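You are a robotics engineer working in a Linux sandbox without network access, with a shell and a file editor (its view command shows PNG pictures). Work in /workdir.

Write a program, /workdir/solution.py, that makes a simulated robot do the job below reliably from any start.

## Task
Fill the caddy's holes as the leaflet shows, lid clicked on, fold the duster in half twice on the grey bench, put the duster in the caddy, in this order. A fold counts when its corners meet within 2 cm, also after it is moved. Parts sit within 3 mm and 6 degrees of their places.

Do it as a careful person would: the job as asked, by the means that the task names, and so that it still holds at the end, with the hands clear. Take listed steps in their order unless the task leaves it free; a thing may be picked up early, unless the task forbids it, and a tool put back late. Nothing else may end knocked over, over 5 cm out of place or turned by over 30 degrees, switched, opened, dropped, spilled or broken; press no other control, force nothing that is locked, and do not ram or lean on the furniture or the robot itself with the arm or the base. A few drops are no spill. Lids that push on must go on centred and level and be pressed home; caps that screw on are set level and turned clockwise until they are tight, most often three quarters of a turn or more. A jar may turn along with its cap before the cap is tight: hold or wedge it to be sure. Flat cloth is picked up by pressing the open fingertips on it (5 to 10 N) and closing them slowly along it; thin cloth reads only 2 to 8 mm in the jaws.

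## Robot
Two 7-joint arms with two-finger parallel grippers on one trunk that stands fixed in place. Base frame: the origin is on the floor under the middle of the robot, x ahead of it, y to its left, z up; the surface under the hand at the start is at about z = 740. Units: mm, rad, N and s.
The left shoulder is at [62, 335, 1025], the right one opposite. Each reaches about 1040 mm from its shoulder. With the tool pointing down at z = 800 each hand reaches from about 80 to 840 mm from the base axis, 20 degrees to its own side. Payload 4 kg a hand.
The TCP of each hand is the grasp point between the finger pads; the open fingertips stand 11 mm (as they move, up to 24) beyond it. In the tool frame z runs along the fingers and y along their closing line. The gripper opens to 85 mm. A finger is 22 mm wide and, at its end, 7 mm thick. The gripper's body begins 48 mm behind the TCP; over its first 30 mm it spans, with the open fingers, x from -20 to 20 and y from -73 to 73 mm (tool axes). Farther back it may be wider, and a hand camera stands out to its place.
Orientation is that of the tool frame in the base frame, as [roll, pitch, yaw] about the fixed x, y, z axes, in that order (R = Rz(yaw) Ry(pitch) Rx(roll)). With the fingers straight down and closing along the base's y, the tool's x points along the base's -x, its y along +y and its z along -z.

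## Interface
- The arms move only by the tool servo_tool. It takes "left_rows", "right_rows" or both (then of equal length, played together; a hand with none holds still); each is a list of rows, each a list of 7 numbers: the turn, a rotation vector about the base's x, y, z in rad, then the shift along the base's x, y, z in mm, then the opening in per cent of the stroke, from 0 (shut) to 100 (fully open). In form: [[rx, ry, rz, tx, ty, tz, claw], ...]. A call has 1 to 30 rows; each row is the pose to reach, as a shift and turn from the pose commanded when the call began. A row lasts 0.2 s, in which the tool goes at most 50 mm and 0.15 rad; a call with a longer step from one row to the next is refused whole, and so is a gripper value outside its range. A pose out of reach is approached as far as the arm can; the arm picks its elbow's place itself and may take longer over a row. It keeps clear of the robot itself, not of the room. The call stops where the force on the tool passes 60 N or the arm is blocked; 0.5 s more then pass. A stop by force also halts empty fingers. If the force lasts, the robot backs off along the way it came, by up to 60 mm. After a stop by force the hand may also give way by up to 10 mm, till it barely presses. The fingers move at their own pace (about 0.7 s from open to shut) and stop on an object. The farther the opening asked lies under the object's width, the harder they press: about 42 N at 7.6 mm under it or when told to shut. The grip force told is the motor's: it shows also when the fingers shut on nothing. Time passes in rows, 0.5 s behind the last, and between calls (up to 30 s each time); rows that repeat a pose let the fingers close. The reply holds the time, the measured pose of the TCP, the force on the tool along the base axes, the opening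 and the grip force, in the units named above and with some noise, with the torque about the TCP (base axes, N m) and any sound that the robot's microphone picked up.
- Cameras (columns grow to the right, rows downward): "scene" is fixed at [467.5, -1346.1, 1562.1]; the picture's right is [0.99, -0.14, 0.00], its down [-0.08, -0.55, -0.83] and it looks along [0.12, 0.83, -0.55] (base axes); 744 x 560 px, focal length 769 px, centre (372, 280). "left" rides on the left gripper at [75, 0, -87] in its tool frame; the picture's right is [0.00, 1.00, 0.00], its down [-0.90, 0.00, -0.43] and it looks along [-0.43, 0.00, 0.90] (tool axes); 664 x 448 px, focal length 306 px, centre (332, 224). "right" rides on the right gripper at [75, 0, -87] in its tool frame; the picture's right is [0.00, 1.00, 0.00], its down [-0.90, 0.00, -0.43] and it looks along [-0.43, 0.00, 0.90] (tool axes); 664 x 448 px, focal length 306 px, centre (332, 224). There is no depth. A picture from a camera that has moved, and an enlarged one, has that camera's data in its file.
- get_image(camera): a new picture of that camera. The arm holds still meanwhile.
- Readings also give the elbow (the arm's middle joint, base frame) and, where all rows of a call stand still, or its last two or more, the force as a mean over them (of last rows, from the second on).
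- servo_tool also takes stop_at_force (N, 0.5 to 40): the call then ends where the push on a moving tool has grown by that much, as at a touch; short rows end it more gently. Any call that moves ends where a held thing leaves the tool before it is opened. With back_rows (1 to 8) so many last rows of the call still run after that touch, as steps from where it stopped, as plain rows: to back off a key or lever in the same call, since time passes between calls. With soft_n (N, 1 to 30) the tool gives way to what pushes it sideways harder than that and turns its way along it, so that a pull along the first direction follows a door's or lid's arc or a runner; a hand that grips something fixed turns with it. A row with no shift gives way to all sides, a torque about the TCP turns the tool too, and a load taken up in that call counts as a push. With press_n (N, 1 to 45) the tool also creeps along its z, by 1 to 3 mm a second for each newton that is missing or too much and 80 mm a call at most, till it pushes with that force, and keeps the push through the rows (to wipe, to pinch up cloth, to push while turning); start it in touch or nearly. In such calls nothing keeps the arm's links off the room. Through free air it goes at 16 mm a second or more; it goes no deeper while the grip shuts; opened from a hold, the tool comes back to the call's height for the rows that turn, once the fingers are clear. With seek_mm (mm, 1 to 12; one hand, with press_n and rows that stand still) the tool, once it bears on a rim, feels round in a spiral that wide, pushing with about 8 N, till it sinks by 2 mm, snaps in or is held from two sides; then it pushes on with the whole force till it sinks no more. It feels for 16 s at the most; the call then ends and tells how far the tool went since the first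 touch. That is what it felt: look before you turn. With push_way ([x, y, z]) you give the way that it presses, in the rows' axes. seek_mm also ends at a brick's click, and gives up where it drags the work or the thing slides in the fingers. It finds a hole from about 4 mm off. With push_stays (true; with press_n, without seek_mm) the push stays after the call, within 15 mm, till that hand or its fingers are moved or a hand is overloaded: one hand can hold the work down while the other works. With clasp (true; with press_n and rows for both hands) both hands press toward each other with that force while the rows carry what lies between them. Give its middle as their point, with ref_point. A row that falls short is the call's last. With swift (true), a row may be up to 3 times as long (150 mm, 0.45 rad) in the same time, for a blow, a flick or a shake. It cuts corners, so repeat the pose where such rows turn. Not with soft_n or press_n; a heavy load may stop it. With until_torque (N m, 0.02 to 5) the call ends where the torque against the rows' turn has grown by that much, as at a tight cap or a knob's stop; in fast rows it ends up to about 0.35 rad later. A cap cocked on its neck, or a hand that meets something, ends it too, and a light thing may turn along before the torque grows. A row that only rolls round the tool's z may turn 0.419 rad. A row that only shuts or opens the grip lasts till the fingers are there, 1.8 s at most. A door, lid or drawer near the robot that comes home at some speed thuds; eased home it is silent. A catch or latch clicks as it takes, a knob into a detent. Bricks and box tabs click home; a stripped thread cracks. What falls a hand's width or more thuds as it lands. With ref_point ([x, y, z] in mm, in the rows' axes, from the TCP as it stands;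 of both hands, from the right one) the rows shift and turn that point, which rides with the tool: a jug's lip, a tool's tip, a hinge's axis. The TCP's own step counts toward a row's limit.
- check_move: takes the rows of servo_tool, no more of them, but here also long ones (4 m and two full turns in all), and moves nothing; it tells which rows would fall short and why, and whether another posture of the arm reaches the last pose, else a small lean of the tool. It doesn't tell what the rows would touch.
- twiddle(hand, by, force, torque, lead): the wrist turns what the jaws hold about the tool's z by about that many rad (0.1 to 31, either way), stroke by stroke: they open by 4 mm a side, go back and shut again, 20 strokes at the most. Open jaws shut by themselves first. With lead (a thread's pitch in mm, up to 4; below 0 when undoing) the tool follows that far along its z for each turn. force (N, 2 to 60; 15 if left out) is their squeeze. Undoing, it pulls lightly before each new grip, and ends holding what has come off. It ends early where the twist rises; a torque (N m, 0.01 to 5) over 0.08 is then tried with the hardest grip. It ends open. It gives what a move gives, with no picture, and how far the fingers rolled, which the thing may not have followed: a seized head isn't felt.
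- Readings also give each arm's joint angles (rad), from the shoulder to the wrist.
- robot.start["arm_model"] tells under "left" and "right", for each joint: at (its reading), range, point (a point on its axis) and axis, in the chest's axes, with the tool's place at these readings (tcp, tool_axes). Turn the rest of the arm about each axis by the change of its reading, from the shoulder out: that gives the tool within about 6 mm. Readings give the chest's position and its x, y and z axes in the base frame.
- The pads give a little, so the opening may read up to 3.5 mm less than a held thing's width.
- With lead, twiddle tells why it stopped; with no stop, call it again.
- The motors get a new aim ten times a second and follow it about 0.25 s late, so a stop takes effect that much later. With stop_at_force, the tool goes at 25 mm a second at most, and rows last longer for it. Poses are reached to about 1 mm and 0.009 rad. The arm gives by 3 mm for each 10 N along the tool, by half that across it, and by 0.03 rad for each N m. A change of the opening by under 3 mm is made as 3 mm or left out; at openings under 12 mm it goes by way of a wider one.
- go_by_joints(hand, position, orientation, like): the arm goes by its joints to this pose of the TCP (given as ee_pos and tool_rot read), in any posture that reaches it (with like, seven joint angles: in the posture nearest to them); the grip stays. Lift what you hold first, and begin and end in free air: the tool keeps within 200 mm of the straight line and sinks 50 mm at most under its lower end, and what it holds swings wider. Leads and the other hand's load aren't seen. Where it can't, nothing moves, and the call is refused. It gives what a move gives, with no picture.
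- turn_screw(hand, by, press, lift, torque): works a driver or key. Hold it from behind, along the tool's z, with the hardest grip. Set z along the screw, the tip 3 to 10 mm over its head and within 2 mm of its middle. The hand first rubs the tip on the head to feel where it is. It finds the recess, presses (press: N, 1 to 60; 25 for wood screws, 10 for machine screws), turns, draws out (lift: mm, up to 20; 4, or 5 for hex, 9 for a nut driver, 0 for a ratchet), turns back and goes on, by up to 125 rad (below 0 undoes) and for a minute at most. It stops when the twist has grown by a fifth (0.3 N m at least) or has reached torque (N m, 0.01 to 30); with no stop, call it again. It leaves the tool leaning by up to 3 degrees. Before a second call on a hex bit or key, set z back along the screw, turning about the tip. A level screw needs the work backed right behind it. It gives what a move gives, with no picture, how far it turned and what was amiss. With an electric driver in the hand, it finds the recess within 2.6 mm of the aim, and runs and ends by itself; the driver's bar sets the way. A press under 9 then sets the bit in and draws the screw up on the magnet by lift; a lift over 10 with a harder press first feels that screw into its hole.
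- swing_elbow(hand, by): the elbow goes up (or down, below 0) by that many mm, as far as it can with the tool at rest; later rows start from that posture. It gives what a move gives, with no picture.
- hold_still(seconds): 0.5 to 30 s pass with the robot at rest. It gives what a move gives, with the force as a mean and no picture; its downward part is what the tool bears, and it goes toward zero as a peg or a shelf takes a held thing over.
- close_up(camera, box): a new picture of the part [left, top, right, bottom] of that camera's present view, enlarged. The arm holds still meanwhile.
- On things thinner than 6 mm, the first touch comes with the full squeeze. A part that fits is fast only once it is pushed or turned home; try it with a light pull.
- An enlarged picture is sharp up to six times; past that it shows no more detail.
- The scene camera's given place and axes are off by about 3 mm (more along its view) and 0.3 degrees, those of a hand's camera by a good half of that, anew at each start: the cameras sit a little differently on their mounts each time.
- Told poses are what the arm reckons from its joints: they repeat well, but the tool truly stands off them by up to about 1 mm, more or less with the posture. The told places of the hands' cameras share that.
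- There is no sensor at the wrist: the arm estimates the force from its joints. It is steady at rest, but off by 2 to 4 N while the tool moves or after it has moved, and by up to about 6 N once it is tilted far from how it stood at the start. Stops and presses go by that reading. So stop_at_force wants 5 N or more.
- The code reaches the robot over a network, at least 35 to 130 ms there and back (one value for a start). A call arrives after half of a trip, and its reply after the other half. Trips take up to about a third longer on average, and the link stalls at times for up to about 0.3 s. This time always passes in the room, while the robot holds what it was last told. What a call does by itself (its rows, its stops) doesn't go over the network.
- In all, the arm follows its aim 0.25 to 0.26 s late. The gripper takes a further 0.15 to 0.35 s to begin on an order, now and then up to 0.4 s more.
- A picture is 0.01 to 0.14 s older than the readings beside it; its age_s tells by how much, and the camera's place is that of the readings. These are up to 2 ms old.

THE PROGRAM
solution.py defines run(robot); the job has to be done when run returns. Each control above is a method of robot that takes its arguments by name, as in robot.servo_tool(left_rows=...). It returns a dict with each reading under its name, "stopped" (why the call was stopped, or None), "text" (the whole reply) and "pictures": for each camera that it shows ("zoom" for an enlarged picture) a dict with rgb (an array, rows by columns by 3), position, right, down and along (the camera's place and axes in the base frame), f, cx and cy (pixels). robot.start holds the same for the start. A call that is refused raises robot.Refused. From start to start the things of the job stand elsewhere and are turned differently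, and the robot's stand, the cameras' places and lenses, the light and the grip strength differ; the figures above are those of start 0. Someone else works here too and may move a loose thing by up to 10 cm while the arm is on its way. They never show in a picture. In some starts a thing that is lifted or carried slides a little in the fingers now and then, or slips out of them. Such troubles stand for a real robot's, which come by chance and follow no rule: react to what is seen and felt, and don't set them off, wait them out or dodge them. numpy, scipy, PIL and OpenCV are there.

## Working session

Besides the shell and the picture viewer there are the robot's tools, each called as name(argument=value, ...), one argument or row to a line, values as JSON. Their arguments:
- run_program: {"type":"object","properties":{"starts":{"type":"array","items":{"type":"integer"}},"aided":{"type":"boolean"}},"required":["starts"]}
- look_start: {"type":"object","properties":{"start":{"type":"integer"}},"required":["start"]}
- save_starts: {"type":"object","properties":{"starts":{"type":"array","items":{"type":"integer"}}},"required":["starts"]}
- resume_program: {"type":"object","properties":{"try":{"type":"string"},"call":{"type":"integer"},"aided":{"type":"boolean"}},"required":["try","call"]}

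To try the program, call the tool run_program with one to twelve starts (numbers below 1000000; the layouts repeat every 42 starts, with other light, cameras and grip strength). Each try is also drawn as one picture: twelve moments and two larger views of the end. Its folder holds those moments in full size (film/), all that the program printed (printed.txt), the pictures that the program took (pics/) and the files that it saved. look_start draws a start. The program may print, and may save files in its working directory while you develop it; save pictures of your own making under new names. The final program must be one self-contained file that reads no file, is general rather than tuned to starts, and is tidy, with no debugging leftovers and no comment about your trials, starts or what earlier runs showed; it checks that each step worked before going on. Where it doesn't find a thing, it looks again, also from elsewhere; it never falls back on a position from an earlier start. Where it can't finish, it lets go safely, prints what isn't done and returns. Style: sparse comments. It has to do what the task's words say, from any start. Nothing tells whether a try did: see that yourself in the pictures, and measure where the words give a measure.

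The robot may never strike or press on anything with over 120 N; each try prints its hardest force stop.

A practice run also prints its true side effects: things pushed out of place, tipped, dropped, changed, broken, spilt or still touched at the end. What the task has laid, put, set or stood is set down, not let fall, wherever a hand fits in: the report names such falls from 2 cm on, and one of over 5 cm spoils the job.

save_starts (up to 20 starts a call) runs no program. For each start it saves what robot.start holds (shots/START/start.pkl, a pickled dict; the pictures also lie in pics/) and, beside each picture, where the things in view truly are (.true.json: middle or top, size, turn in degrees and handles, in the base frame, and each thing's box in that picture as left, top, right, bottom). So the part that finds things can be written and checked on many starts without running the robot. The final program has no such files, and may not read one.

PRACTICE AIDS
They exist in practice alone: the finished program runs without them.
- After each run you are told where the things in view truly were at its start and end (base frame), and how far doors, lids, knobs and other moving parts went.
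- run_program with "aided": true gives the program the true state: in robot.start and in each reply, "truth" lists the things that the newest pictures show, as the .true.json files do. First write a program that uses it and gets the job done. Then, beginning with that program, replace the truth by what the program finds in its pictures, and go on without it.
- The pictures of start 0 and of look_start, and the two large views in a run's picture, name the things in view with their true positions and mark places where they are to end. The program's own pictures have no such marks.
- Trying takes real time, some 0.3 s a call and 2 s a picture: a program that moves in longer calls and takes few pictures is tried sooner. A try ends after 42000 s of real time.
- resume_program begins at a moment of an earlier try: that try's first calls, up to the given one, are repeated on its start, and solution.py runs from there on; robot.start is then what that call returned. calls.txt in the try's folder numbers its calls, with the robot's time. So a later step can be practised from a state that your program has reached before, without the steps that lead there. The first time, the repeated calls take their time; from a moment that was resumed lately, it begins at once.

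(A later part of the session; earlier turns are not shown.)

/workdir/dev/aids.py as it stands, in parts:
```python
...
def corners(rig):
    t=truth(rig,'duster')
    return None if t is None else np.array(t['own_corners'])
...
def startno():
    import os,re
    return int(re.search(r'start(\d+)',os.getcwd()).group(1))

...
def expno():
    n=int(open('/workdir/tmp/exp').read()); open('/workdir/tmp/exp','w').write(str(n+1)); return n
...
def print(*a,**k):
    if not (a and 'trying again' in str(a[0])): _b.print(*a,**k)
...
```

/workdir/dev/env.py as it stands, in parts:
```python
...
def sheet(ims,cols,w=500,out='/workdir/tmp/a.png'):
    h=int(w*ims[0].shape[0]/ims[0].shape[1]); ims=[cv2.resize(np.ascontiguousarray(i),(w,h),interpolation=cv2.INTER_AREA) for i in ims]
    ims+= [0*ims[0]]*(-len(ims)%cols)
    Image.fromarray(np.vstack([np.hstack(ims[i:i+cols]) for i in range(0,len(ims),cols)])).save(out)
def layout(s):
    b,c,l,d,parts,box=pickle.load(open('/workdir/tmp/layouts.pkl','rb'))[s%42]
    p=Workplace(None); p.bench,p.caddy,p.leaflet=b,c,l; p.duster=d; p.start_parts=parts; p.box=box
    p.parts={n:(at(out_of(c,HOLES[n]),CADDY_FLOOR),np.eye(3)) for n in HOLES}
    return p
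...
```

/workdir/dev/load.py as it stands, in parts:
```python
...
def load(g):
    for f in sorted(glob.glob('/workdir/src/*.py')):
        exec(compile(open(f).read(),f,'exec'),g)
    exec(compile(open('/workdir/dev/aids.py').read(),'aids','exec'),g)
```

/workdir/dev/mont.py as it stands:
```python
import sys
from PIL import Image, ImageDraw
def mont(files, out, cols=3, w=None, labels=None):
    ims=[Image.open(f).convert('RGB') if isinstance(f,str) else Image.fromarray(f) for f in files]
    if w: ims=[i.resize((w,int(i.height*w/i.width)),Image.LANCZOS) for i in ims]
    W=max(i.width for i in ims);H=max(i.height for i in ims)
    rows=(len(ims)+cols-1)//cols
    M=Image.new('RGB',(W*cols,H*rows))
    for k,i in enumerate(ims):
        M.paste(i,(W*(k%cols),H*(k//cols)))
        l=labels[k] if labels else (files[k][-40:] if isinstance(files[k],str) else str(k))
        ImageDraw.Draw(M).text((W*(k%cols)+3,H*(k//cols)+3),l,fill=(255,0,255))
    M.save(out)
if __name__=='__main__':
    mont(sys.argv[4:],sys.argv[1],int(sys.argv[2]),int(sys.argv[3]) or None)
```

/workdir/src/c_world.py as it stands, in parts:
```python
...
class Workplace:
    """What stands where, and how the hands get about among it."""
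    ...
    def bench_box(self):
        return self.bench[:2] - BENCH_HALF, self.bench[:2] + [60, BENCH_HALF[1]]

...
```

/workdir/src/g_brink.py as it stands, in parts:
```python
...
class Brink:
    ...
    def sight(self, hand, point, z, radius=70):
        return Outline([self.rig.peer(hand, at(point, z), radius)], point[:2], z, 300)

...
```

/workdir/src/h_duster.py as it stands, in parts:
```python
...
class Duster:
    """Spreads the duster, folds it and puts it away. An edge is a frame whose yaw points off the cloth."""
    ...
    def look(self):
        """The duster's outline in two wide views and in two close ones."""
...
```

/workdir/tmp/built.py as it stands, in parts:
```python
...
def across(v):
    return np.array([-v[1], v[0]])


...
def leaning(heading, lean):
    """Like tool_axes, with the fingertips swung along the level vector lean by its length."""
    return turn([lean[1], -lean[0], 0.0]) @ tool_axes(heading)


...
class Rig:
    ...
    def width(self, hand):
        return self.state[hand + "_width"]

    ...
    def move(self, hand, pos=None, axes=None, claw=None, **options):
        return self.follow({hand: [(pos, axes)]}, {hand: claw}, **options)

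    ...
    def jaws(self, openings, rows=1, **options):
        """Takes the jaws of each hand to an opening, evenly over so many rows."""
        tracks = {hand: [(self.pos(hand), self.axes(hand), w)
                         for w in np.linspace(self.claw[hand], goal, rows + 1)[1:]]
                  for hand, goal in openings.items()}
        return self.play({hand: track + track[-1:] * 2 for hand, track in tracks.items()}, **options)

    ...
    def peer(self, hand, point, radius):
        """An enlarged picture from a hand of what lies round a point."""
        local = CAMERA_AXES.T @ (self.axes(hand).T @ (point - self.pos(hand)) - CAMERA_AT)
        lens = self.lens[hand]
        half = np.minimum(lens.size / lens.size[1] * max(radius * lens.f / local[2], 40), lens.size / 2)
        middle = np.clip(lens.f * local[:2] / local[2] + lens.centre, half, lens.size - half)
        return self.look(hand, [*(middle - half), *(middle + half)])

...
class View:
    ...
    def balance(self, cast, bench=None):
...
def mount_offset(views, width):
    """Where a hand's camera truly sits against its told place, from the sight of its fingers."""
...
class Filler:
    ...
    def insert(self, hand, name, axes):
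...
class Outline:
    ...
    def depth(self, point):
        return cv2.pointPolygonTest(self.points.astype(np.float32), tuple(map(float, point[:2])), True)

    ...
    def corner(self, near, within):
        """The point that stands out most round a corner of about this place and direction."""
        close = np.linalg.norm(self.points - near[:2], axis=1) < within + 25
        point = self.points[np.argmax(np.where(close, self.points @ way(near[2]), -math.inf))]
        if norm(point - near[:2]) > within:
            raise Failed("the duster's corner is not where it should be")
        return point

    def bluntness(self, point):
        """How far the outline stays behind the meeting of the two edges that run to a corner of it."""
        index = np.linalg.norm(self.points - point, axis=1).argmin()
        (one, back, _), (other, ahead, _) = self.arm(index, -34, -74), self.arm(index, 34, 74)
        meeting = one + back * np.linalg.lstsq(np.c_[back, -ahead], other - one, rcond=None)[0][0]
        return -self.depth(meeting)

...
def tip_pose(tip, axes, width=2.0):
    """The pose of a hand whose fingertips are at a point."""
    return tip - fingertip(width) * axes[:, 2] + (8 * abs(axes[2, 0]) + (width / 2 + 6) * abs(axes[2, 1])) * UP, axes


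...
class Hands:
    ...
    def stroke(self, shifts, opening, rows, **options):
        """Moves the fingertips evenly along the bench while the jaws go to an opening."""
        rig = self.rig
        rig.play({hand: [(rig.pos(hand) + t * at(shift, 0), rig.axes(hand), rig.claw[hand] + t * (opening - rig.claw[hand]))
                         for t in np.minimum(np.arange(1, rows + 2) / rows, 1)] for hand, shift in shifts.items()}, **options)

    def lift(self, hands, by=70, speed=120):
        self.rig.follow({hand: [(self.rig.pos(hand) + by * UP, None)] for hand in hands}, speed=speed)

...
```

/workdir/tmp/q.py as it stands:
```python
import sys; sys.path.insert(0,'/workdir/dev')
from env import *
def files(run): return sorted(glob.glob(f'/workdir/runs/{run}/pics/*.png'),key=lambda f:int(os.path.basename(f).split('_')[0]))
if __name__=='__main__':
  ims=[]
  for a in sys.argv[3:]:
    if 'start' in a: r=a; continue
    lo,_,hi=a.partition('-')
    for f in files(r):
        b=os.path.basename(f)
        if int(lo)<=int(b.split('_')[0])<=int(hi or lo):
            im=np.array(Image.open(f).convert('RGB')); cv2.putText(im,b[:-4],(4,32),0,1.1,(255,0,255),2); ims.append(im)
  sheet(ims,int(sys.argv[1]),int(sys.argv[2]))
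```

```bash
cd /workdir && tar xf keep/086_104.tar; tar xf keep/086_101.tar; tar xf keep/086_100.tar; cat tmp/r.py tmp/y1.py; head -c 600 runs/086_start104/calls.txt; grep -n "close_up\|get_image" runs/086_start104/calls.txt | sed -n 1,200p | awk -F: '{print $2}' | cut -c1-40 | tr '\n' ';' | head -c 3000
```

```text
# rectified overviews of the looks of an unaided run:  r.py cols w RUN [first-last look]
import sys; sys.path.insert(0,'/workdir/tmp')
from q import *
import env; env.note=lambda *a:None
def raw(f):
    d=json.load(open(f[:-4]+'.json')); d['rgb']=np.array(Image.open(f).convert('RGB')); return d
def handview(d,cast=None,w=85):
    v=View(d,cast); axes=v.frame@CAMERA_AXES.T; v.ride(v.origin-axes@CAMERA_AT,axes,w,np.zeros(3)); return v
def num(f): return int(os.path.basename(f).split('_')[0])
def look_files(run):
    fs=files(run); out=[]
    for i in range(len(fs)-3):
        if 'left' in fs[i] and 'right' in fs[i+1] and 'zoom' in fs[i+2] and 'zoom' in fs[i+3] and num(fs[i])>40:
            if json.load(open(fs[i+2][:-4]+'.json'))['position'][2]>1050: out.append(fs[i:i+4])
    return out
def rect(fs,r=230,n=460):
    V=[handview(raw(f)) for f in fs[2:]]
    c=V[0].on_level(V[0].size/2,742)
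    s=np.linspace(r,-r,n); P=at(c,742)+np.dstack([*np.meshgrid(s,s,indexing='ij'),np.zeros((n,n))])
    im=cv2.remap(V[0].rgb,V[0].project(P).astype(np.float32),None,cv2.INTER_CUBIC)
    try: a=Outline(V,c[:2]).area/CLOTH**2
    except Failed: a=0
    cv2.putText(im,'%d %.2f'%(num(fs[0]),a),(4,34),0,1.2,(255,0,255),2); return im
if __name__=='__main__':
    ims=[]
    for a in sys.argv[3:]:
        if 'start' in a: L=look_files(a); print(a,len(L),[num(f[0]) for f in L]); continue
        lo,_,hi=a.partition('-'); ims+=[rect(f) for f in L[int(lo):int(hi or lo)+1]]
    sheet(ims,int(sys.argv[1]),int(sys.argv[2]))
import os; os.environ['OPENBLAS_NUM_THREADS']='1'
import sys; sys.path.insert(0,'/workdir/tmp')
from r import *
def load_look(fs):
    W=[handview(raw(f)) for f in fs[:2]]; V=[handview(raw(f),w.cast) for f,w in zip(fs[2:],W)]
    c=V[0].on_level(V[0].size/2,742); return Outline(W,c[:2]),V
def canvas(o,V,r=210,n=560):
    c=o.middle
    s=np.linspace(r,-r,n); P=at(c,742)+np.dstack([*np.meshgrid(s,s,indexing='ij'),np.zeros((n,n))])
    im=cv2.remap(V[0].rgb,V[0].project(P).astype(np.float32),None,cv2.INTER_CUBIC)
    return im,lambda q:(int(n/2-(q[1]-c[1])*n/2/r),int(n/2-(q[0]-c[0])*n/2/r))
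def one(fs):
    o,V=load_look(fs); im,f=canvas(o,V)
    for t in o.tips():
        cv2.circle(im,f(t.point),4,(255,0,0),-1); cv2.putText(im,'%.1f'%t.doubt,f(t.point+18*way(t.outward)+[-5,14]),0,.8,(200,0,0),2)
        if t.doubt<2.6:
            for side in(1,-1):
                for k,h in enumerate(list(o.hem(t,side))[::-1]):
                    cv2.circle(im,f(h.point),3,(0,0,255),-1)
                    if k%3==0: cv2.putText(im,'%.1f'%h.doubt,f(h.point-(14+(side+1)*9)*way(h.outward)+[-4,10]),0,.6,(0,0,255),2)
    cv2.putText(im,'%d'%num(fs[0]),(4,34),0,1.2,(255,0,255),2); return im
def select(args):
    out=[]
    for a in args:
        if 'start' in a: L=look_files(a); continue
        lo,_,hi=a.partition('-'); out+=[f for f in L if int(lo)<=num(f[0])<=int(hi or lo)]
    return out
if __name__=='__main__':
    import multiprocessing as mp
    sheet(mp.Pool(2).map(one,select(sys.argv[3:])),int(sys.argv[1]),int(sys.argv[2]))
1 6.6 s servo_tool
2 6.7 s get_image
3 6.8 s get_image
4 6.9 s get_image
5 9.0 s close_up
6 9.3 s close_up
7 10.8 s servo_tool
8 10.9 s get_image
9 12.5 s servo_tool
10 12.6 s get_image
11 22.1 s servo_tool
12 25.6 s servo_tool
13 25.6 s close_up
14 26.7 s servo_tool
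15 28.8 s servo_tool
16 29.6 s servo_tool
17 37.0 s servo_tool
18 37.9 s servo_tool
19 43.0 s servo_tool
20 43.0 s close_up
21 43.1 s close_up
22 44.7 s servo_tool
23 47.4 s servo_tool
24 48.1 s servo_tool
25 49.5 s servo_tool
26 50.6 s servo_tool
27 52.4 s servo_tool
28 54.0 s servo_tool
29 54.0 s close_up
30 59.8 s servo_tool
312 6.7 s get_image;3 6.8 s get_image;4 6.9 s get_image;5 9.0 s close_up;6 9.3 s close_up;8 10.9 s get_image;10 12.6 s get_image;13 25.6 s close_up;20 43.0 s close_up;21 43.1 s close_up;29 54.0 s close_up;31 59.9 s close_up;38 71.1 s close_up;39 71.2 s close_up;54 91.9 s close_up;56 94.0 s close_up;63 109.5 s close_up;64 109.8 s close_up;72 120.4 s close_up;74 123.2 s close_up;83 135.0 s get_image;85 138.0 s get_image;87 141.7 s get_image;89 146.3 s close_up;96 158.3 s close_up;97 158.5 s close_up;105 169.2 s close_up;107 173.3 s close_up;114 187.6 s close_up;115 188.1 s close_up;123 199.3 s close_up;125 203.1 s get_image;126 203.2 s close_up;127 203.4 s close_up;128 203.6 s close_up;129 203.8 s close_up;132 212.8 s get_image;133 212.8 s get_image;134 213.1 s close_up;135 213.2 s close_up;153 258.7 s get_image;154 258.8 s get_image;156 260.1 s get_image;157 260.2 s get_image;158 260.4 s close_up;159 260.4 s close_up;171 293.9 s get_image;172 294.0 s get_image;174 295.8 s get_image;175 295.9 s get_image;176 296.1 s close_up;177 296.2 s close_up;195 336.1 s get_image;196 336.2 s get_image;198 338.5 s get_image;199 338.6 s get_image;200 338.8 s close_up;201 338.9 s close_up;226 395.6 s get_image;227 395.7 s get_image;229 397.2 s get_image;230 397.4 s get_image;231 397.5 s close_up;232 397.6 s close_up;244 439.5 s get_image;245 439.6 s get_image;246 439.7 s close_up;247 439.8 s close_up;269 492.9 s get_image;270 493.0 s get_image;271 493.2 s close_up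;272 493.3 s close_up;293 544.1 s get_image;294 544.2 s get_image;296 545.6 s get_image;297 545.7 s get_image;298 545.9 s close_up;299 546.0 s close_up;320 597.1 s get_image;321 597.2 s get_image;322 597.3 s close_up;323 597.4 s close_up;335 620.2 s close_up;336 620.3 s close_up;343 647.2 s close_up;344 647.3 s close_up;349 664.8 s get_image;350 664.9 s get_image;351 665.0 s close_up;352 665.1 s close_up;368 709.5 s get_image;369 709.6 s get_image;370 709.8 s close_up;371 709.8 s close_up;391 758.3 s get_image;392 758.4 s get_image;394 759.7 s get_image;395 759.8 s get_image;396 760.0 s close_up;397 760.0 s close_up;414 806.2 s get_image;415 806.3 s get_image;416 806.5 s close_up;417 806.5 s close_up;435 850.5 s get_image;436 850.6 s get_image;438 852.9 s get_image;439 853.0 s get_image;440 853.2 s close_up;441 853.3 s close_up;458 901.4 s get_image;459 901.5 s get_image;460 901.6 s close_up;461 901.7 s close_up;480 948.4 s get_image;481 948.5 s get_image;483 949.8 s get_image;484 949.9 s get_image;485 950.0 s close_up;486 950.1 s close_up;498 991.0 s get_image;499 991.1 s get_image;501 993.3 s get_image;502 993.4 s get_image;503 993.5 s close_up;504 993.6 s close_up;514 1018.2 s get_image;515 1018.3 s get_image;516 1018.4 s close_up;517 1018.5 s close_up;533 1063.3 s get_image;534 1063.4 s get_image;536 1065.7 s get_image;537 1065.8 s get_image;538 1065.9 s close_up;539 1066.0 s close_up;564 1116.9 s get_image;565 1117.0 s get_image;566 1117.1 s close_up;567 1117.2 s close_up;579 1140.8 s close_up;580 1140
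```

```bash
cd /workdir && python3 tmp/r.py 4 460 086_start104 5-8 086_start100 3-6 086_start101 0-3
```

```text
086_start104 40 [159, 186, 206, 232, 266, 283, 310, 338, 364, 395, 415, 442, 464, 489, 510, 536, 554, 568, 591, 620, 650, 670, 696, 711, 724, 750, 770, 790, 814, 836, 857, 878, 921, 952, 988, 1020, 1043, 1063, 1091, 1124]
086_start100 40 [145, 184, 204, 234, 248, 264, 292, 319, 354, 388, 412, 426, 449, 473, 492, 507, 531, 555, 580, 594, 621, 635, 661, 688, 702, 715, 729, 743, 767, 809, 832, 856, 881, 895, 914, 927, 942, 966, 1003, 1025]
086_start101 40 [162, 190, 212, 245, 284, 314, 328, 347, 371, 395, 420, 452, 465, 480, 506, 531, 556, 586, 610, 629, 653, 684, 722, 754, 776, 800, 823, 846, 860, 875, 897, 923, 944, 968, 991, 1015, 1039, 1065, 1090, 1115]
```

View /workdir/tmp/a.png

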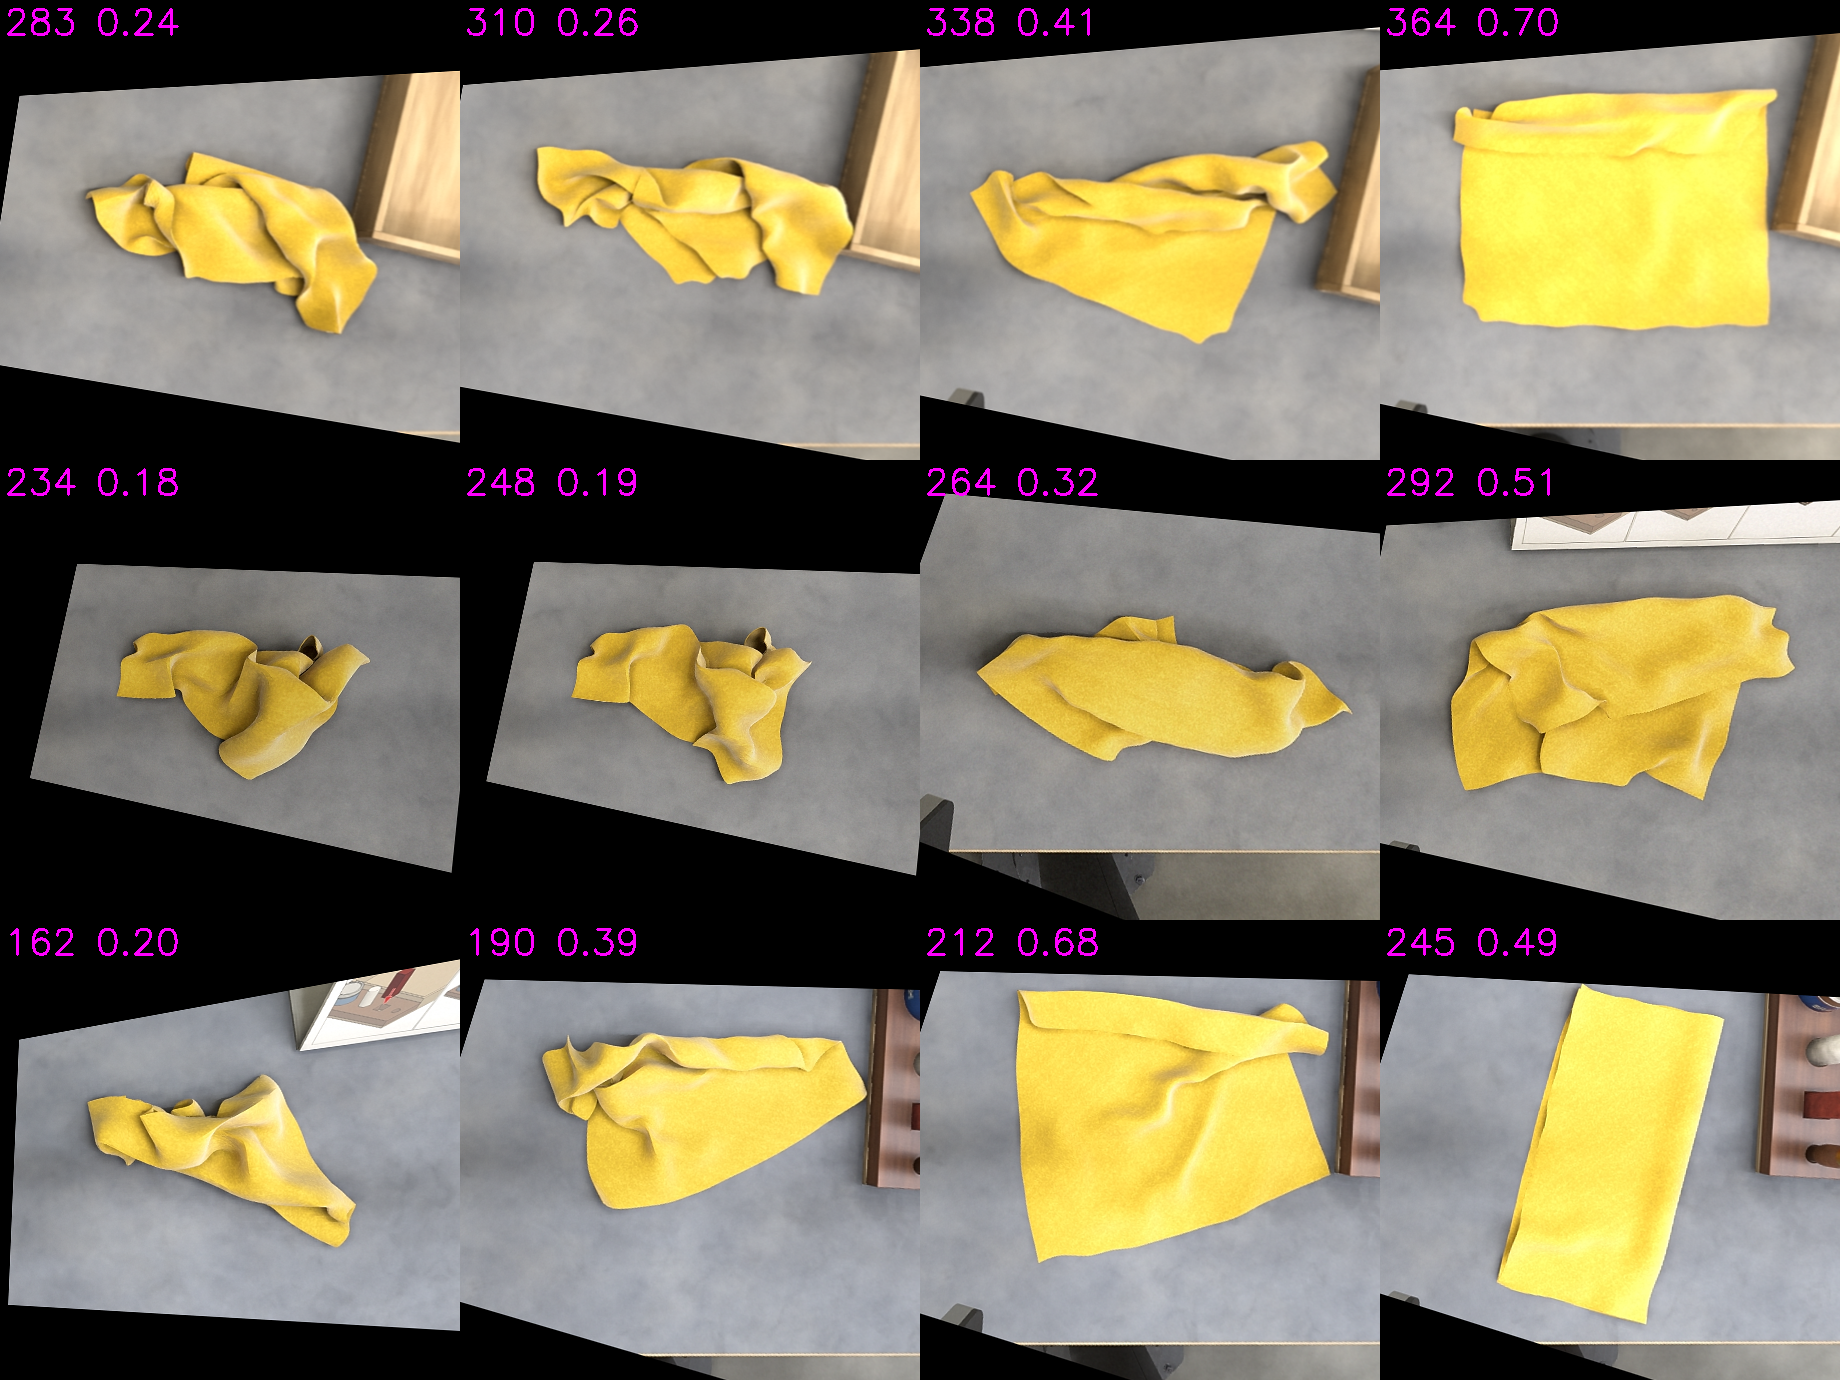

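```bash
cd /workdir && grep -n "def layout" -A22 dev/env.py | head -40; cat dev/load.py; cat > tmp/head2.py <<'EOF'
import os; os.environ['OPENBLAS_NUM_THREADS']='1'
import sys; sys.path.insert(0,'/workdir/dev')
import load; load.load(globals())
def begin(robot):
    import env
    L=env.layout(startno()); rig=Rig(robot); place=Workplace(rig); place.bench,place.caddy,place.leaflet=L.bench,L.caddy,L.leaflet
    place.parts=dict(L.parts)
    for hd in HANDS:
        v=rig.look(hd); v.balance(None,place.bench_box()); rig.cast[hd]=v.cast
        rig.mount[hd]=mount_offset([v,rig.peer(hd,rig.pos(hd),45)],rig.width(hd))
    d=Duster(place); d.middle=d.square[:2]
    return d
EOF
cat tmp/head2.py - > solution.py <<'EOF'
def run(robot):
    d=begin(robot); h,rig,b=d.hands,d.rig,d.brink; e=expno()
    wide,close=d.look()
    c=at(close.points[np.argmax(close.points@[-1,1])],0.75*math.pi)
    print(c,close.bluntness(c[:2]),corners(rig).round(1).tolist())
    def pose(hand,p,z,head,w=4): return tip_pose(at(p,BENCH_Z+z),leaning(head,(0,0)),w)
    def see(tag):
        rig.move('left',*pose('left',c[:2]+[-45,0],45,0),claw=70)
        o=b.sight('left',c,CLOTH_Z,70); q=o.corner(c,60); rig.peer('left',at(q,CLOTH_Z),28)
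        print(tag,q,'%.1f'%o.bluntness(q),corners(rig).round(0).tolist()); c[:2]=q
    h.go({'left':pose('left',c[:2]+[-45,0],70,0),'right':pose('right',c[:2]+[110,-170],70,0)},4)
    see('start')
    def down(hand,p,head,n):
        rig.move(hand,*pose(hand,p,30,head),claw=4); rig.move(hand,*pose(hand,p,10,head),speed=80); rig.move(hand,*pose(hand,p,3,head),speed=14)
        rig.jaws({hand:4},**{**PRESS,'press_n':n})
    def drag(hand,v,n,rows=8):
        h.stroke({hand:np.array(v,float)},4,rows,**{**PRESS,'press_n':n}); h.lift([hand],40)
    u=way(c[2])
    if e==0:
        down('left',c[:2]-14*u,math.pi/4,10); drag('left',-25*u,10); see('inward')
        down('left',c[:2]-30*u,math.pi/4,10); drag('left',25*u,10); see('back')
        down('left',c[:2]-10*u,math.pi/4,40); h.lift(['left'],40); see('hard')
EOF
echo 0 > tmp/exp
```

```text
44:def layout(s):
45-    b,c,l,d,parts,box=pickle.load(open('/workdir/tmp/layouts.pkl','rb'))[s%42]
46-    p=Workplace(None); p.bench,p.caddy,p.leaflet=b,c,l; p.duster=d; p.start_parts=parts; p.box=box
47-    p.parts={n:(at(out_of(c,HOLES[n]),CADDY_FLOOR),np.eye(3)) for n in HOLES}
48-    return p
49-def plan_im(p,polys=(),label=''):
50-    im=np.full((200,300,3),255,np.uint8); f=lambda q:np.c_[160-np.array(q)[:,1]/6.2,195-np.array(q)[:,0]/6.2].astype(np.int32)
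51-    R=lambda fr,a,b,c=None:out_of(fr,[(a,b),(-a,b),(-a,-b if c is None else c),(a,-b if c is None else c)])
52-    cv2.polylines(im,[f(R(p.bench,360,620))],True,(0,0,0)); cv2.fillPoly(im,[f(R(p.caddy,113,155))],(200,150,90)); cv2.fillPoly(im,[f(R(p.caddy,113,-71,-155))],(130,60,30)); cv2.fillPoly(im,[f(R(p.leaflet,210,100))],(150,150,255))
53-    cv2.fillPoly(im,[f(p.box)],(240,220,0))
54-    for q in f(list(p.start_parts.values())): cv2.circle(im,tuple(q.tolist()),3,(0,0,200),-1)
55-    for h in HANDS: cv2.circle(im,tuple(f([SHOULDER[h]])[0].tolist()),int(712/6.2),(0,180,0))
56-    for q in polys: cv2.polylines(im,[f(q)],True,(255,0,0))
57-    cv2.putText(im,label,(2,12),0,0.45,(255,0,255)); return im
58-def looks(run,cams=('left',),r=260,mark=True):
59-    ims=[]
60-    for n,rec in sorted(runviews(run).items()):
61-        if rec[1] not in cams: continue
62-        v=runview(run,n); t=[t for t in v.state.get('truth') or [] if t['name']=='duster']
63-        if rec[1]=='scene':
64-            h=v.rgb.shape[0]; im=cv2.resize(v.rgb[:,(v.rgb.shape[1]-h)//2:][:,:h],(520,520))
65-        else:
66-            y=v.yellow()
import glob
G={'__name__':'sol'}
def load(g):
    for f in sorted(glob.glob('/workdir/src/*.py')):
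        exec(compile(open(f).read(),f,'exec'),g)
    exec(compile(open('/workdir/dev/aids.py').read(),'aids','exec'),g)
```

resume_program(
  try="086_start104",
  call=323,
  aided=true,
)

```text
start 104: the program ran to its end; ended at 637 s after 39 calls; force stops 0; side effects: none; picture: runs/088_start104/film.png
truly, at the start (base frame, mm): wooden caddy middle [638.0, -247.0, 757.0], turned -13.0 degrees; blue polish can middle [571.0, 301.0, 761.0], turned 152.0 degrees; white lime stick middle [444.0, -249.0, 768.0], turned -126.0 degrees; red rouge bar middle [466.0, -28.0, 771.0], turned 93.0 degrees; dabbing brush middle [399.0, 73.0, 781.0], turned 84.0 degrees; can lid middle [470.0, 69.0, 745.0], turned 23.0 degrees; duster middle [672.0, 145.0, 761.0], its own corners [[709.0, 241.0, 741.0], [679.0, 153.0, 741.0], [629.0, -1.0, 741.0], [728.0, 90.0, 741.0]], 22% lying open; grey bench top [725.0, -130.0, 740.0], turned -90.0 degrees; caddy top [648.0, -207.0, 746.0], turned -13.0 degrees
truly, at the end (base frame, mm): wooden caddy middle [638.0, -247.0, 757.0], turned -13.0 degrees; blue polish can middle [540.0, -339.0, 767.0], turned 46.0 degrees; white lime stick middle [604.0, -355.0, 774.0], turned -154.0 degrees; red rouge bar middle [654.0, -367.0, 777.0], turned 76.0 degrees; dabbing brush middle [700.0, -378.0, 787.0], turned 31.0 degrees; can lid middle [540.0, -339.0, 786.0], turned -30.0 degrees; duster middle [595.0, 96.0, 744.0], its own corners [[465.0, -64.0, 741.0], [481.0, 228.0, 741.0], [646.0, 255.0, 741.0], [657.0, -28.0, 741.0]], 72% lying open; grey bench top [725.0, -130.0, 740.0], turned -90.0 degrees; caddy top [648.0, -206.0, 746.0], turned -13.0 degrees; leaflet middle [921.0, -69.0, 873.0], turned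 -92.0 degrees
[475.7 217.6   2.4] 13.067283534709322 [[470.0, -69.0, 741.0], [492.0, 217.0, 741.0], [655.0, 246.0, 741.0], [664.0, -36.0, 741.0]]
start [475.3 218.8] 15.1 [[470.0, -69.0, 741.0], [492.0, 217.0, 741.0], [655.0, 246.0, 741.0], [664.0, -36.0, 741.0]]
inward [478.5 215.3] 15.2 [[470.0, -69.0, 741.0], [496.0, 214.0, 741.0], [655.0, 246.0, 741.0], [664.0, -36.0, 741.0]]
back [462.2 228.3] 17.9 [[465.0, -64.0, 741.0], [481.0, 228.0, 741.0], [646.0, 255.0, 741.0], [657.0, -28.0, 741.0]]
hard [479.9 245.6] 303.8 [[465.0, -64.0, 741.0], [481.0, 228.0, 741.0], [646.0, 255.0, 741.0], [657.0, -28.0, 741.0]]
```

```bash
cd /workdir; ls runs/088_start104/pics | tr '\n' ' '; cat > tmp/zz.py <<'EOF'
# last n zoom pictures of a run: zz.py cols w RUN first step
import sys; sys.path.insert(0,'/workdir/tmp')
from q import *
ims=[]
for r in sys.argv[5:]:
  for f in [f for f in files(r) if 'zoom' in f][int(sys.argv[3])::int(sys.argv[4])]:
    im=np.array(Image.open(f).convert('RGB')); cv2.putText(im,os.path.basename(f)[:-9],(4,32),0,1.1,(255,0,255),2); ims.append(im)
sheet(ims,int(sys.argv[1]),int(sys.argv[2]))
EOF
python3 tmp/zz.py 2 600 5 2 088_start104
```

```text
368_zoom.json 368_zoom.png 369_left.json 369_left.png 370_zoom.json 370_zoom.png 371_right.json 371_right.png 372_zoom.json 372_zoom.png 374_left.json 374_left.png 375_right.json 375_right.png 376_zoom.json 376_zoom.png 377_zoom.json 377_zoom.png 380_zoom.json 380_zoom.png 381_zoom.json 381_zoom.png 390_zoom.json 390_zoom.png 391_zoom.json 391_zoom.png 399_zoom.json 399_zoom.png 400_zoom.json 400_zoom.png 407_zoom.json 407_zoom.png 408_zoom.json 408_zoom.png 
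```

View /workdir/tmp/a.png

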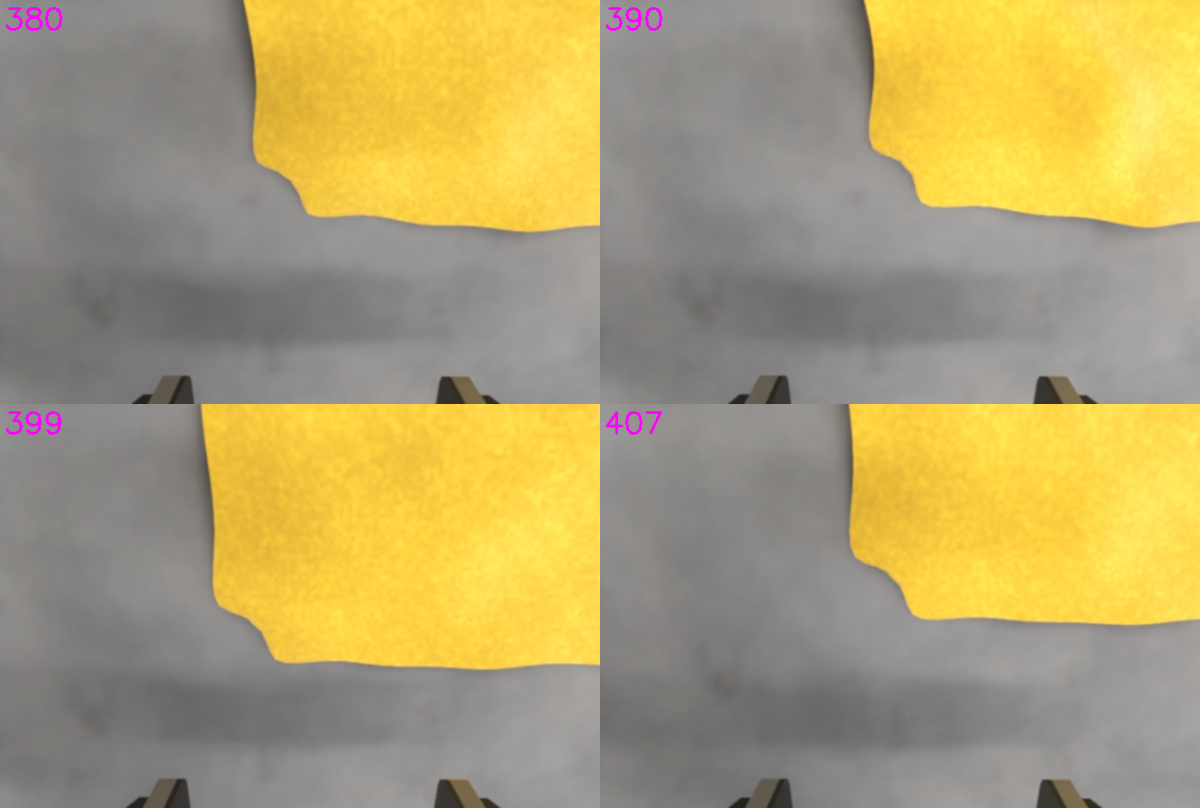

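```bash
cd /workdir && cat tmp/head2.py - > tmp/head3.py <<'EOF'
def run(robot):
    d=begin(robot); h,rig,b=d.hands,d.rig,d.brink; e=expno()
    c=np.array([482,227,0.75*math.pi]); u=way(c[2]); v=across(u)
    def pose(hand,p,z,head,w=4): return tip_pose(at(p,BENCH_Z+z),leaning(head,(0,0)),w)
    def see(tag):
        rig.move('left',*pose('left',c[:2]+[-45,0],45,0),claw=70)
        o=b.sight('left',c,CLOTH_Z,60); k=corners(rig)[1]
        print(tag,k,'depth %.1f'%o.depth(k),'behind %.1f'%((o.points@u).max()-k[:2]@u)); c[:2]=k[:2]+14*u
    h.go({'left':pose('left',c[:2]+[-45,0],70,0),'right':pose('right',c[:2]+[110,-170],70,0)},4)
    def down(hand,p,head,n,w=4):
        rig.move(hand,*pose(hand,p,30,head,w),claw=w); rig.move(hand,*pose(hand,p,10,head,w),speed=80); rig.move(hand,*pose(hand,p,3,head,w),speed=14)
        rig.jaws({hand:w},**{**PRESS,'press_n':n})
    def drag(hand,v,n,rows=8,w=4):
        h.stroke({hand:np.array(v,float)},w,rows,**{**PRESS,'press_n':n})
    def up(): h.lift(['left'],40)
    AB=-math.pi/4; DG=math.pi/4   # closing line along AB / along the diagonal
EOF
cat tmp/head3.py - > solution.py <<'EOF'
    if e==0:
        down('right',c[:2]+[110,-150],0,20)
        down('left',c[:2]-35*u,AB,5); drag('left',70*u,5,14); up(); h.lift(['right'],40); see('wipe')
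        down('left',c[:2]-3*u,AB,10,4); drag('left',0*u,10,8,30); up(); see('spread AB')
        down('left',c[:2]-12*u,DG,10,4); drag('left',0*u,10,8,36); up(); see('spread DG')
        down('left',c[:2]-6*u,AB,8,55); drag('left',0*u,8,11,0); print(rig.width('left')); rig.jaws({'left':40},3); up(); see('squeeze AB')
EOF
echo 0 > tmp/exp
```

```text
(no output)
```

resume_program(
  try="086_start104",
  call=323,
  aided=true,
)

```text
start 104: the program ran to its end; ended at 661 s after 43 calls; force stops 0; side effects: none; picture: runs/089_start104/film.png
truly, at the start (base frame, mm): wooden caddy middle [638.0, -247.0, 757.0], turned -13.0 degrees; blue polish can middle [571.0, 301.0, 761.0], turned 152.0 degrees; white lime stick middle [444.0, -249.0, 768.0], turned -126.0 degrees; red rouge bar middle [466.0, -28.0, 771.0], turned 93.0 degrees; dabbing brush middle [399.0, 73.0, 781.0], turned 84.0 degrees; can lid middle [470.0, 69.0, 745.0], turned 23.0 degrees; duster middle [672.0, 145.0, 761.0], its own corners [[709.0, 241.0, 741.0], [679.0, 153.0, 741.0], [629.0, -1.0, 741.0], [728.0, 90.0, 741.0]], 22% lying open; grey bench top [725.0, -130.0, 740.0], turned -90.0 degrees; caddy top [648.0, -207.0, 746.0], turned -13.0 degrees
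truly, at the end (base frame, mm): wooden caddy middle [638.0, -247.0, 757.0], turned -13.0 degrees; blue polish can middle [540.0, -339.0, 767.0], turned 46.0 degrees; white lime stick middle [604.0, -355.0, 774.0], turned -154.0 degrees; red rouge bar middle [654.0, -367.0, 777.0], turned 76.0 degrees; dabbing brush middle [700.0, -378.0, 787.0], turned 31.0 degrees; can lid middle [540.0, -339.0, 786.0], turned -30.0 degrees; duster middle [586.0, 96.0, 745.0], its own corners [[468.0, -63.0, 741.0], [465.0, 218.0, 741.0], [606.0, 255.0, 741.0], [659.0, -21.0, 741.0]], 68% lying open; grey bench top [725.0, -130.0, 740.0], turned -90.0 degrees; caddy top [648.0, -206.0, 746.0], turned -13.0 degrees; leaflet middle [921.0, -69.0, 873.0], turned -92.0 degrees
wipe [471. 203. 741.] depth 10.5 behind 15.0
spread AB [471. 204. 741.] depth 9.0 behind 13.6
spread DG [471. 205. 741.] depth 10.2 behind 15.0
2.2
squeeze AB [465. 218. 741.] depth 9.9 behind 13.3
```

```bash
cd /workdir; python3 tmp/zz.py 4 400 2 1 089_start104
```

```text
(no output)
```

View /workdir/tmp/a.png

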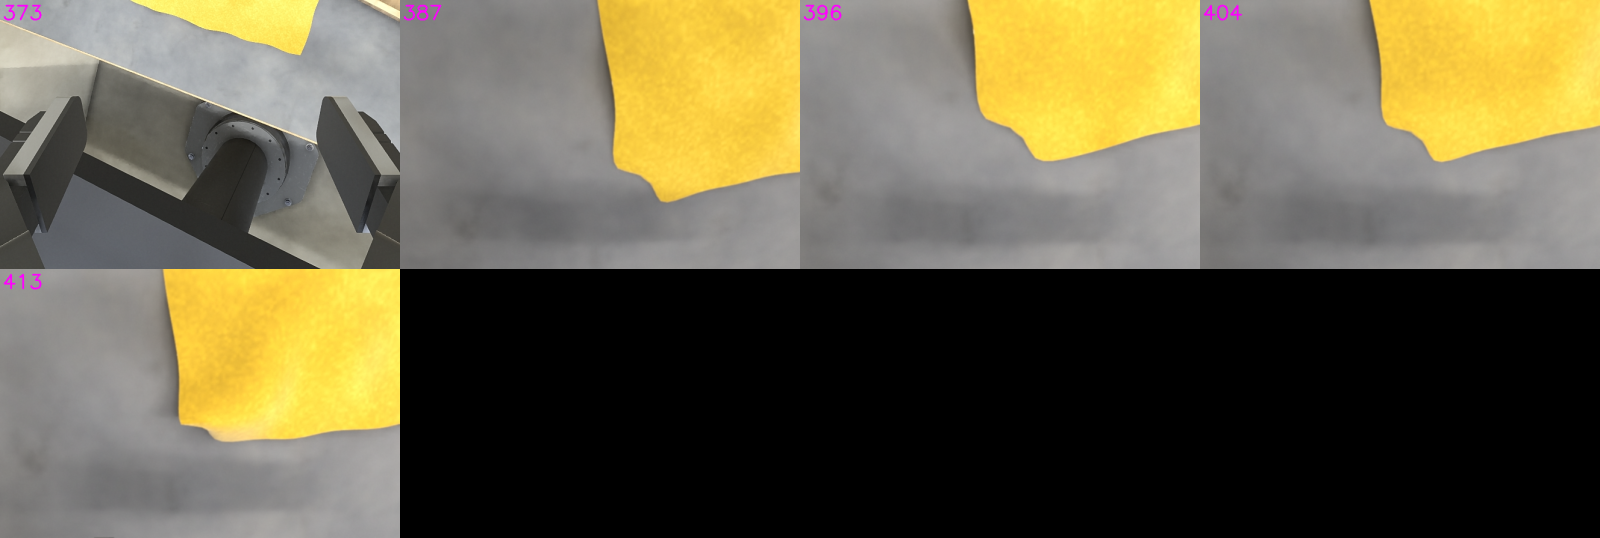

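```bash
cd /workdir && cat tmp/head3.py - > solution.py <<'EOF'
    def pinch(tag,p,head,w):
        down('left',p,head,10,w); drag('left',0*u,10,11,0); w=rig.width('left'); h.lift(['left'],10); rig.peer('left',h.tip('left'),40); rig.jaws({'left':40},3); up(); see(tag+' %.1f'%w)
    if e==0:
        pinch('DG 22',c[:2]-22*u,DG,30)
        pinch('DG 30',c[:2]-32*u,DG,50)
        pinch('DG 10',c[:2]-10*u,DG,44)
        pinch('edge',c[:2]+[12,-22],0,40)
EOF
echo 0 > tmp/exp
```

```text
(no output)
```

resume_program(
  try="086_start104",
  call=323,
  aided=true,
)

```text
start 104: the program ran to its end; ended at 686 s after 49 calls; force stops 0; side effects: none; picture: runs/090_start104/film.png
truly, at the start (base frame, mm): wooden caddy middle [638.0, -247.0, 757.0], turned -13.0 degrees; blue polish can middle [571.0, 301.0, 761.0], turned 152.0 degrees; white lime stick middle [444.0, -249.0, 768.0], turned -126.0 degrees; red rouge bar middle [466.0, -28.0, 771.0], turned 93.0 degrees; dabbing brush middle [399.0, 73.0, 781.0], turned 84.0 degrees; can lid middle [470.0, 69.0, 745.0], turned 23.0 degrees; duster middle [672.0, 145.0, 761.0], its own corners [[709.0, 241.0, 741.0], [679.0, 153.0, 741.0], [629.0, -1.0, 741.0], [728.0, 90.0, 741.0]], 22% lying open; grey bench top [725.0, -130.0, 740.0], turned -90.0 degrees; caddy top [648.0, -207.0, 746.0], turned -13.0 degrees
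truly, at the end (base frame, mm): wooden caddy middle [638.0, -247.0, 757.0], turned -13.0 degrees; blue polish can middle [540.0, -339.0, 767.0], turned 46.0 degrees; white lime stick middle [604.0, -355.0, 774.0], turned -154.0 degrees; red rouge bar middle [654.0, -367.0, 777.0], turned 76.0 degrees; dabbing brush middle [700.0, -378.0, 787.0], turned 31.0 degrees; can lid middle [540.0, -339.0, 786.0], turned -30.0 degrees; duster middle [570.0, 129.0, 744.0], its own corners [[436.0, -25.0, 741.0], [451.0, 260.0, 741.0], [618.0, 286.0, 741.0], [631.0, 5.0, 741.0]], 71% lying open; grey bench top [725.0, -130.0, 740.0], turned -90.0 degrees; caddy top [648.0, -206.0, 746.0], turned -13.0 degrees; leaflet middle [921.0, -69.0, 873.0], turned -92.0 degrees
DG 22 2.2 [490. 218. 741.] depth 7.9 behind 11.4
DG 30 4.0 [495. 216. 741.] depth 7.0 behind 11.2
DG 10 2.5 [456. 263. 741.] depth -0.9 behind -0.6
edge 2.5 [451. 260. 741.] depth -0.2 behind 3.7
```

```bash
cd /workdir; python3 tmp/zz.py 4 400 3 1 090_start104
```

```text
(no output)
```

View /workdir/tmp/a.png

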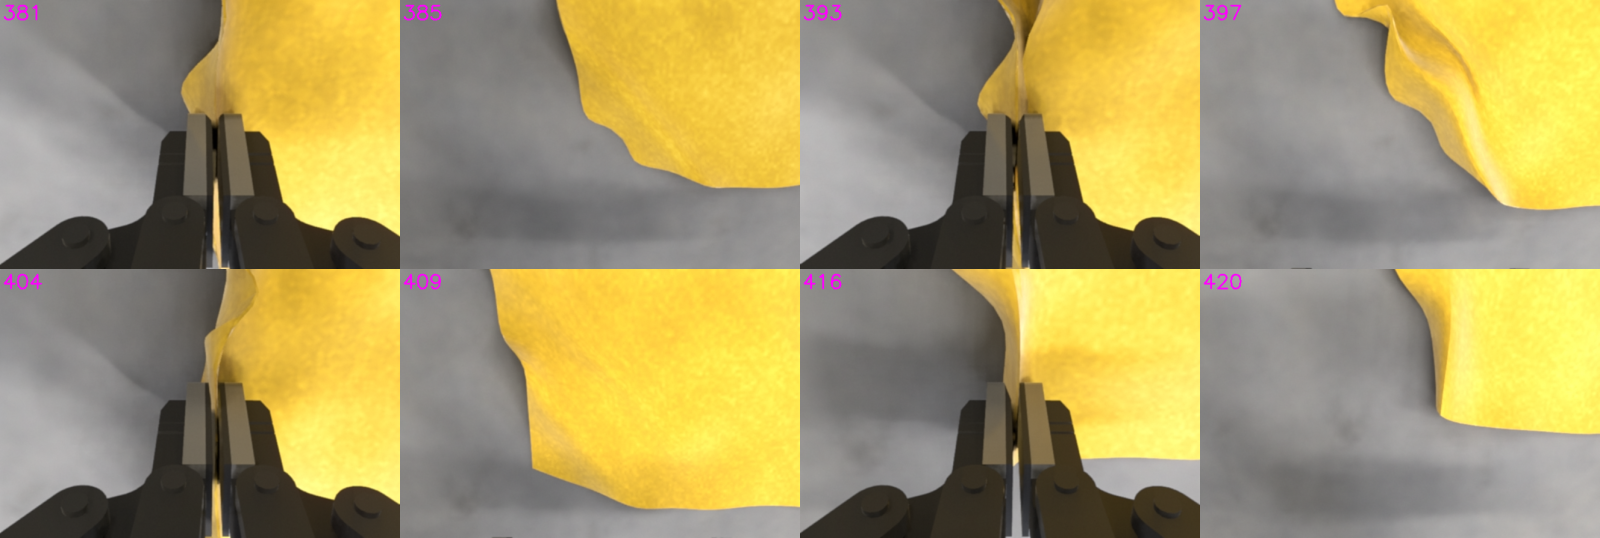

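```bash
cd /workdir && cat tmp/head3.py - > solution.py <<'EOF'
    def pinch(tag,p,head,w):
        down('left',p,head,10,w); drag('left',0*u,10,11,0); w=rig.width('left'); h.lift(['left'],10); rig.jaws({'left':40},3); up(); see(tag+' %.1f'%w)
    dep,w=[(10,44),(5,44),(15,56)][e]
    for i in range(3): pinch('DG %d'%dep,c[:2]-dep*u,DG,w)
EOF
echo 0 > tmp/exp
```

```text
(no output)
```

resume_program(
  try="086_start104",
  call=323,
  aided=true,
)

```text
start 104: the program ran to its end; ended at 658 s after 35 calls; force stops 0; side effects: none; picture: runs/091_start104/film.png
truly, at the start (base frame, mm): wooden caddy middle [638.0, -247.0, 757.0], turned -13.0 degrees; blue polish can middle [571.0, 301.0, 761.0], turned 152.0 degrees; white lime stick middle [444.0, -249.0, 768.0], turned -126.0 degrees; red rouge bar middle [466.0, -28.0, 771.0], turned 93.0 degrees; dabbing brush middle [399.0, 73.0, 781.0], turned 84.0 degrees; can lid middle [470.0, 69.0, 745.0], turned 23.0 degrees; duster middle [672.0, 145.0, 761.0], its own corners [[709.0, 241.0, 741.0], [679.0, 153.0, 741.0], [629.0, -1.0, 741.0], [728.0, 90.0, 741.0]], 22% lying open; grey bench top [725.0, -130.0, 740.0], turned -90.0 degrees; caddy top [648.0, -207.0, 746.0], turned -13.0 degrees
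truly, at the end (base frame, mm): wooden caddy middle [638.0, -247.0, 757.0], turned -13.0 degrees; blue polish can middle [540.0, -339.0, 767.0], turned 46.0 degrees; white lime stick middle [604.0, -355.0, 774.0], turned -154.0 degrees; red rouge bar middle [654.0, -367.0, 777.0], turned 76.0 degrees; dabbing brush middle [700.0, -378.0, 787.0], turned 31.0 degrees; can lid middle [540.0, -339.0, 786.0], turned -30.0 degrees; duster middle [573.0, 122.0, 744.0], its own corners [[445.0, -40.0, 741.0], [440.0, 267.0, 741.0], [620.0, 282.0, 741.0], [638.0, -1.0, 741.0]], 72% lying open; grey bench top [725.0, -130.0, 740.0], turned -90.0 degrees; caddy top [648.0, -206.0, 746.0], turned -13.0 degrees; leaflet middle [921.0, -69.0, 873.0], turned -92.0 degrees
DG 10 2.5 [469. 238. 741.] depth -1.0 behind -1.0
DG 10 1.4 [453. 255. 741.] depth -1.9 behind -1.9
DG 10 0.0 [440. 267. 741.] depth -0.9 behind -0.8
```

resume_program(
  try="086_start104",
  call=323,
  aided=true,
)

```text
start 104: the program ran to its end; ended at 655 s after 35 calls; force stops 0; side effects: none; picture: runs/092_start104/film.png
truly, at the start (base frame, mm): wooden caddy middle [638.0, -247.0, 757.0], turned -13.0 degrees; blue polish can middle [571.0, 301.0, 761.0], turned 152.0 degrees; white lime stick middle [444.0, -249.0, 768.0], turned -126.0 degrees; red rouge bar middle [466.0, -28.0, 771.0], turned 93.0 degrees; dabbing brush middle [399.0, 73.0, 781.0], turned 84.0 degrees; can lid middle [470.0, 69.0, 745.0], turned 23.0 degrees; duster middle [672.0, 145.0, 761.0], its own corners [[709.0, 241.0, 741.0], [679.0, 153.0, 741.0], [629.0, -1.0, 741.0], [728.0, 90.0, 741.0]], 22% lying open; grey bench top [725.0, -130.0, 740.0], turned -90.0 degrees; caddy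 top [648.0, -207.0, 746.0], turned -13.0 degrees
truly, at the end (base frame, mm): wooden caddy middle [638.0, -247.0, 757.0], turned -13.0 degrees; blue polish can middle [540.0, -339.0, 767.0], turned 46.0 degrees; white lime stick middle [604.0, -355.0, 774.0], turned -154.0 degrees; red rouge bar middle [654.0, -367.0, 777.0], turned 76.0 degrees; dabbing brush middle [700.0, -378.0, 787.0], turned 31.0 degrees; can lid middle [540.0, -339.0, 786.0], turned -30.0 degrees; duster middle [575.0, 120.0, 744.0], its own corners [[446.0, -41.0, 741.0], [446.0, 263.0, 741.0], [623.0, 280.0, 741.0], [639.0, -3.0, 741.0]], 72% lying open; grey bench top [725.0, -130.0, 740.0], turned -90.0 degrees; caddy top [648.0, -206.0, 746.0], turned -13.0 degrees; leaflet middle [921.0, -69.0, 873.0], turned -92.0 degrees
DG 5 2.5 [466. 243. 741.] depth -1.1 behind -0.9
DG 5 0.0 [457. 253. 741.] depth -1.2 behind -1.2
DG 5 0.0 [446. 263. 741.] depth -1.3 behind -1.3
```

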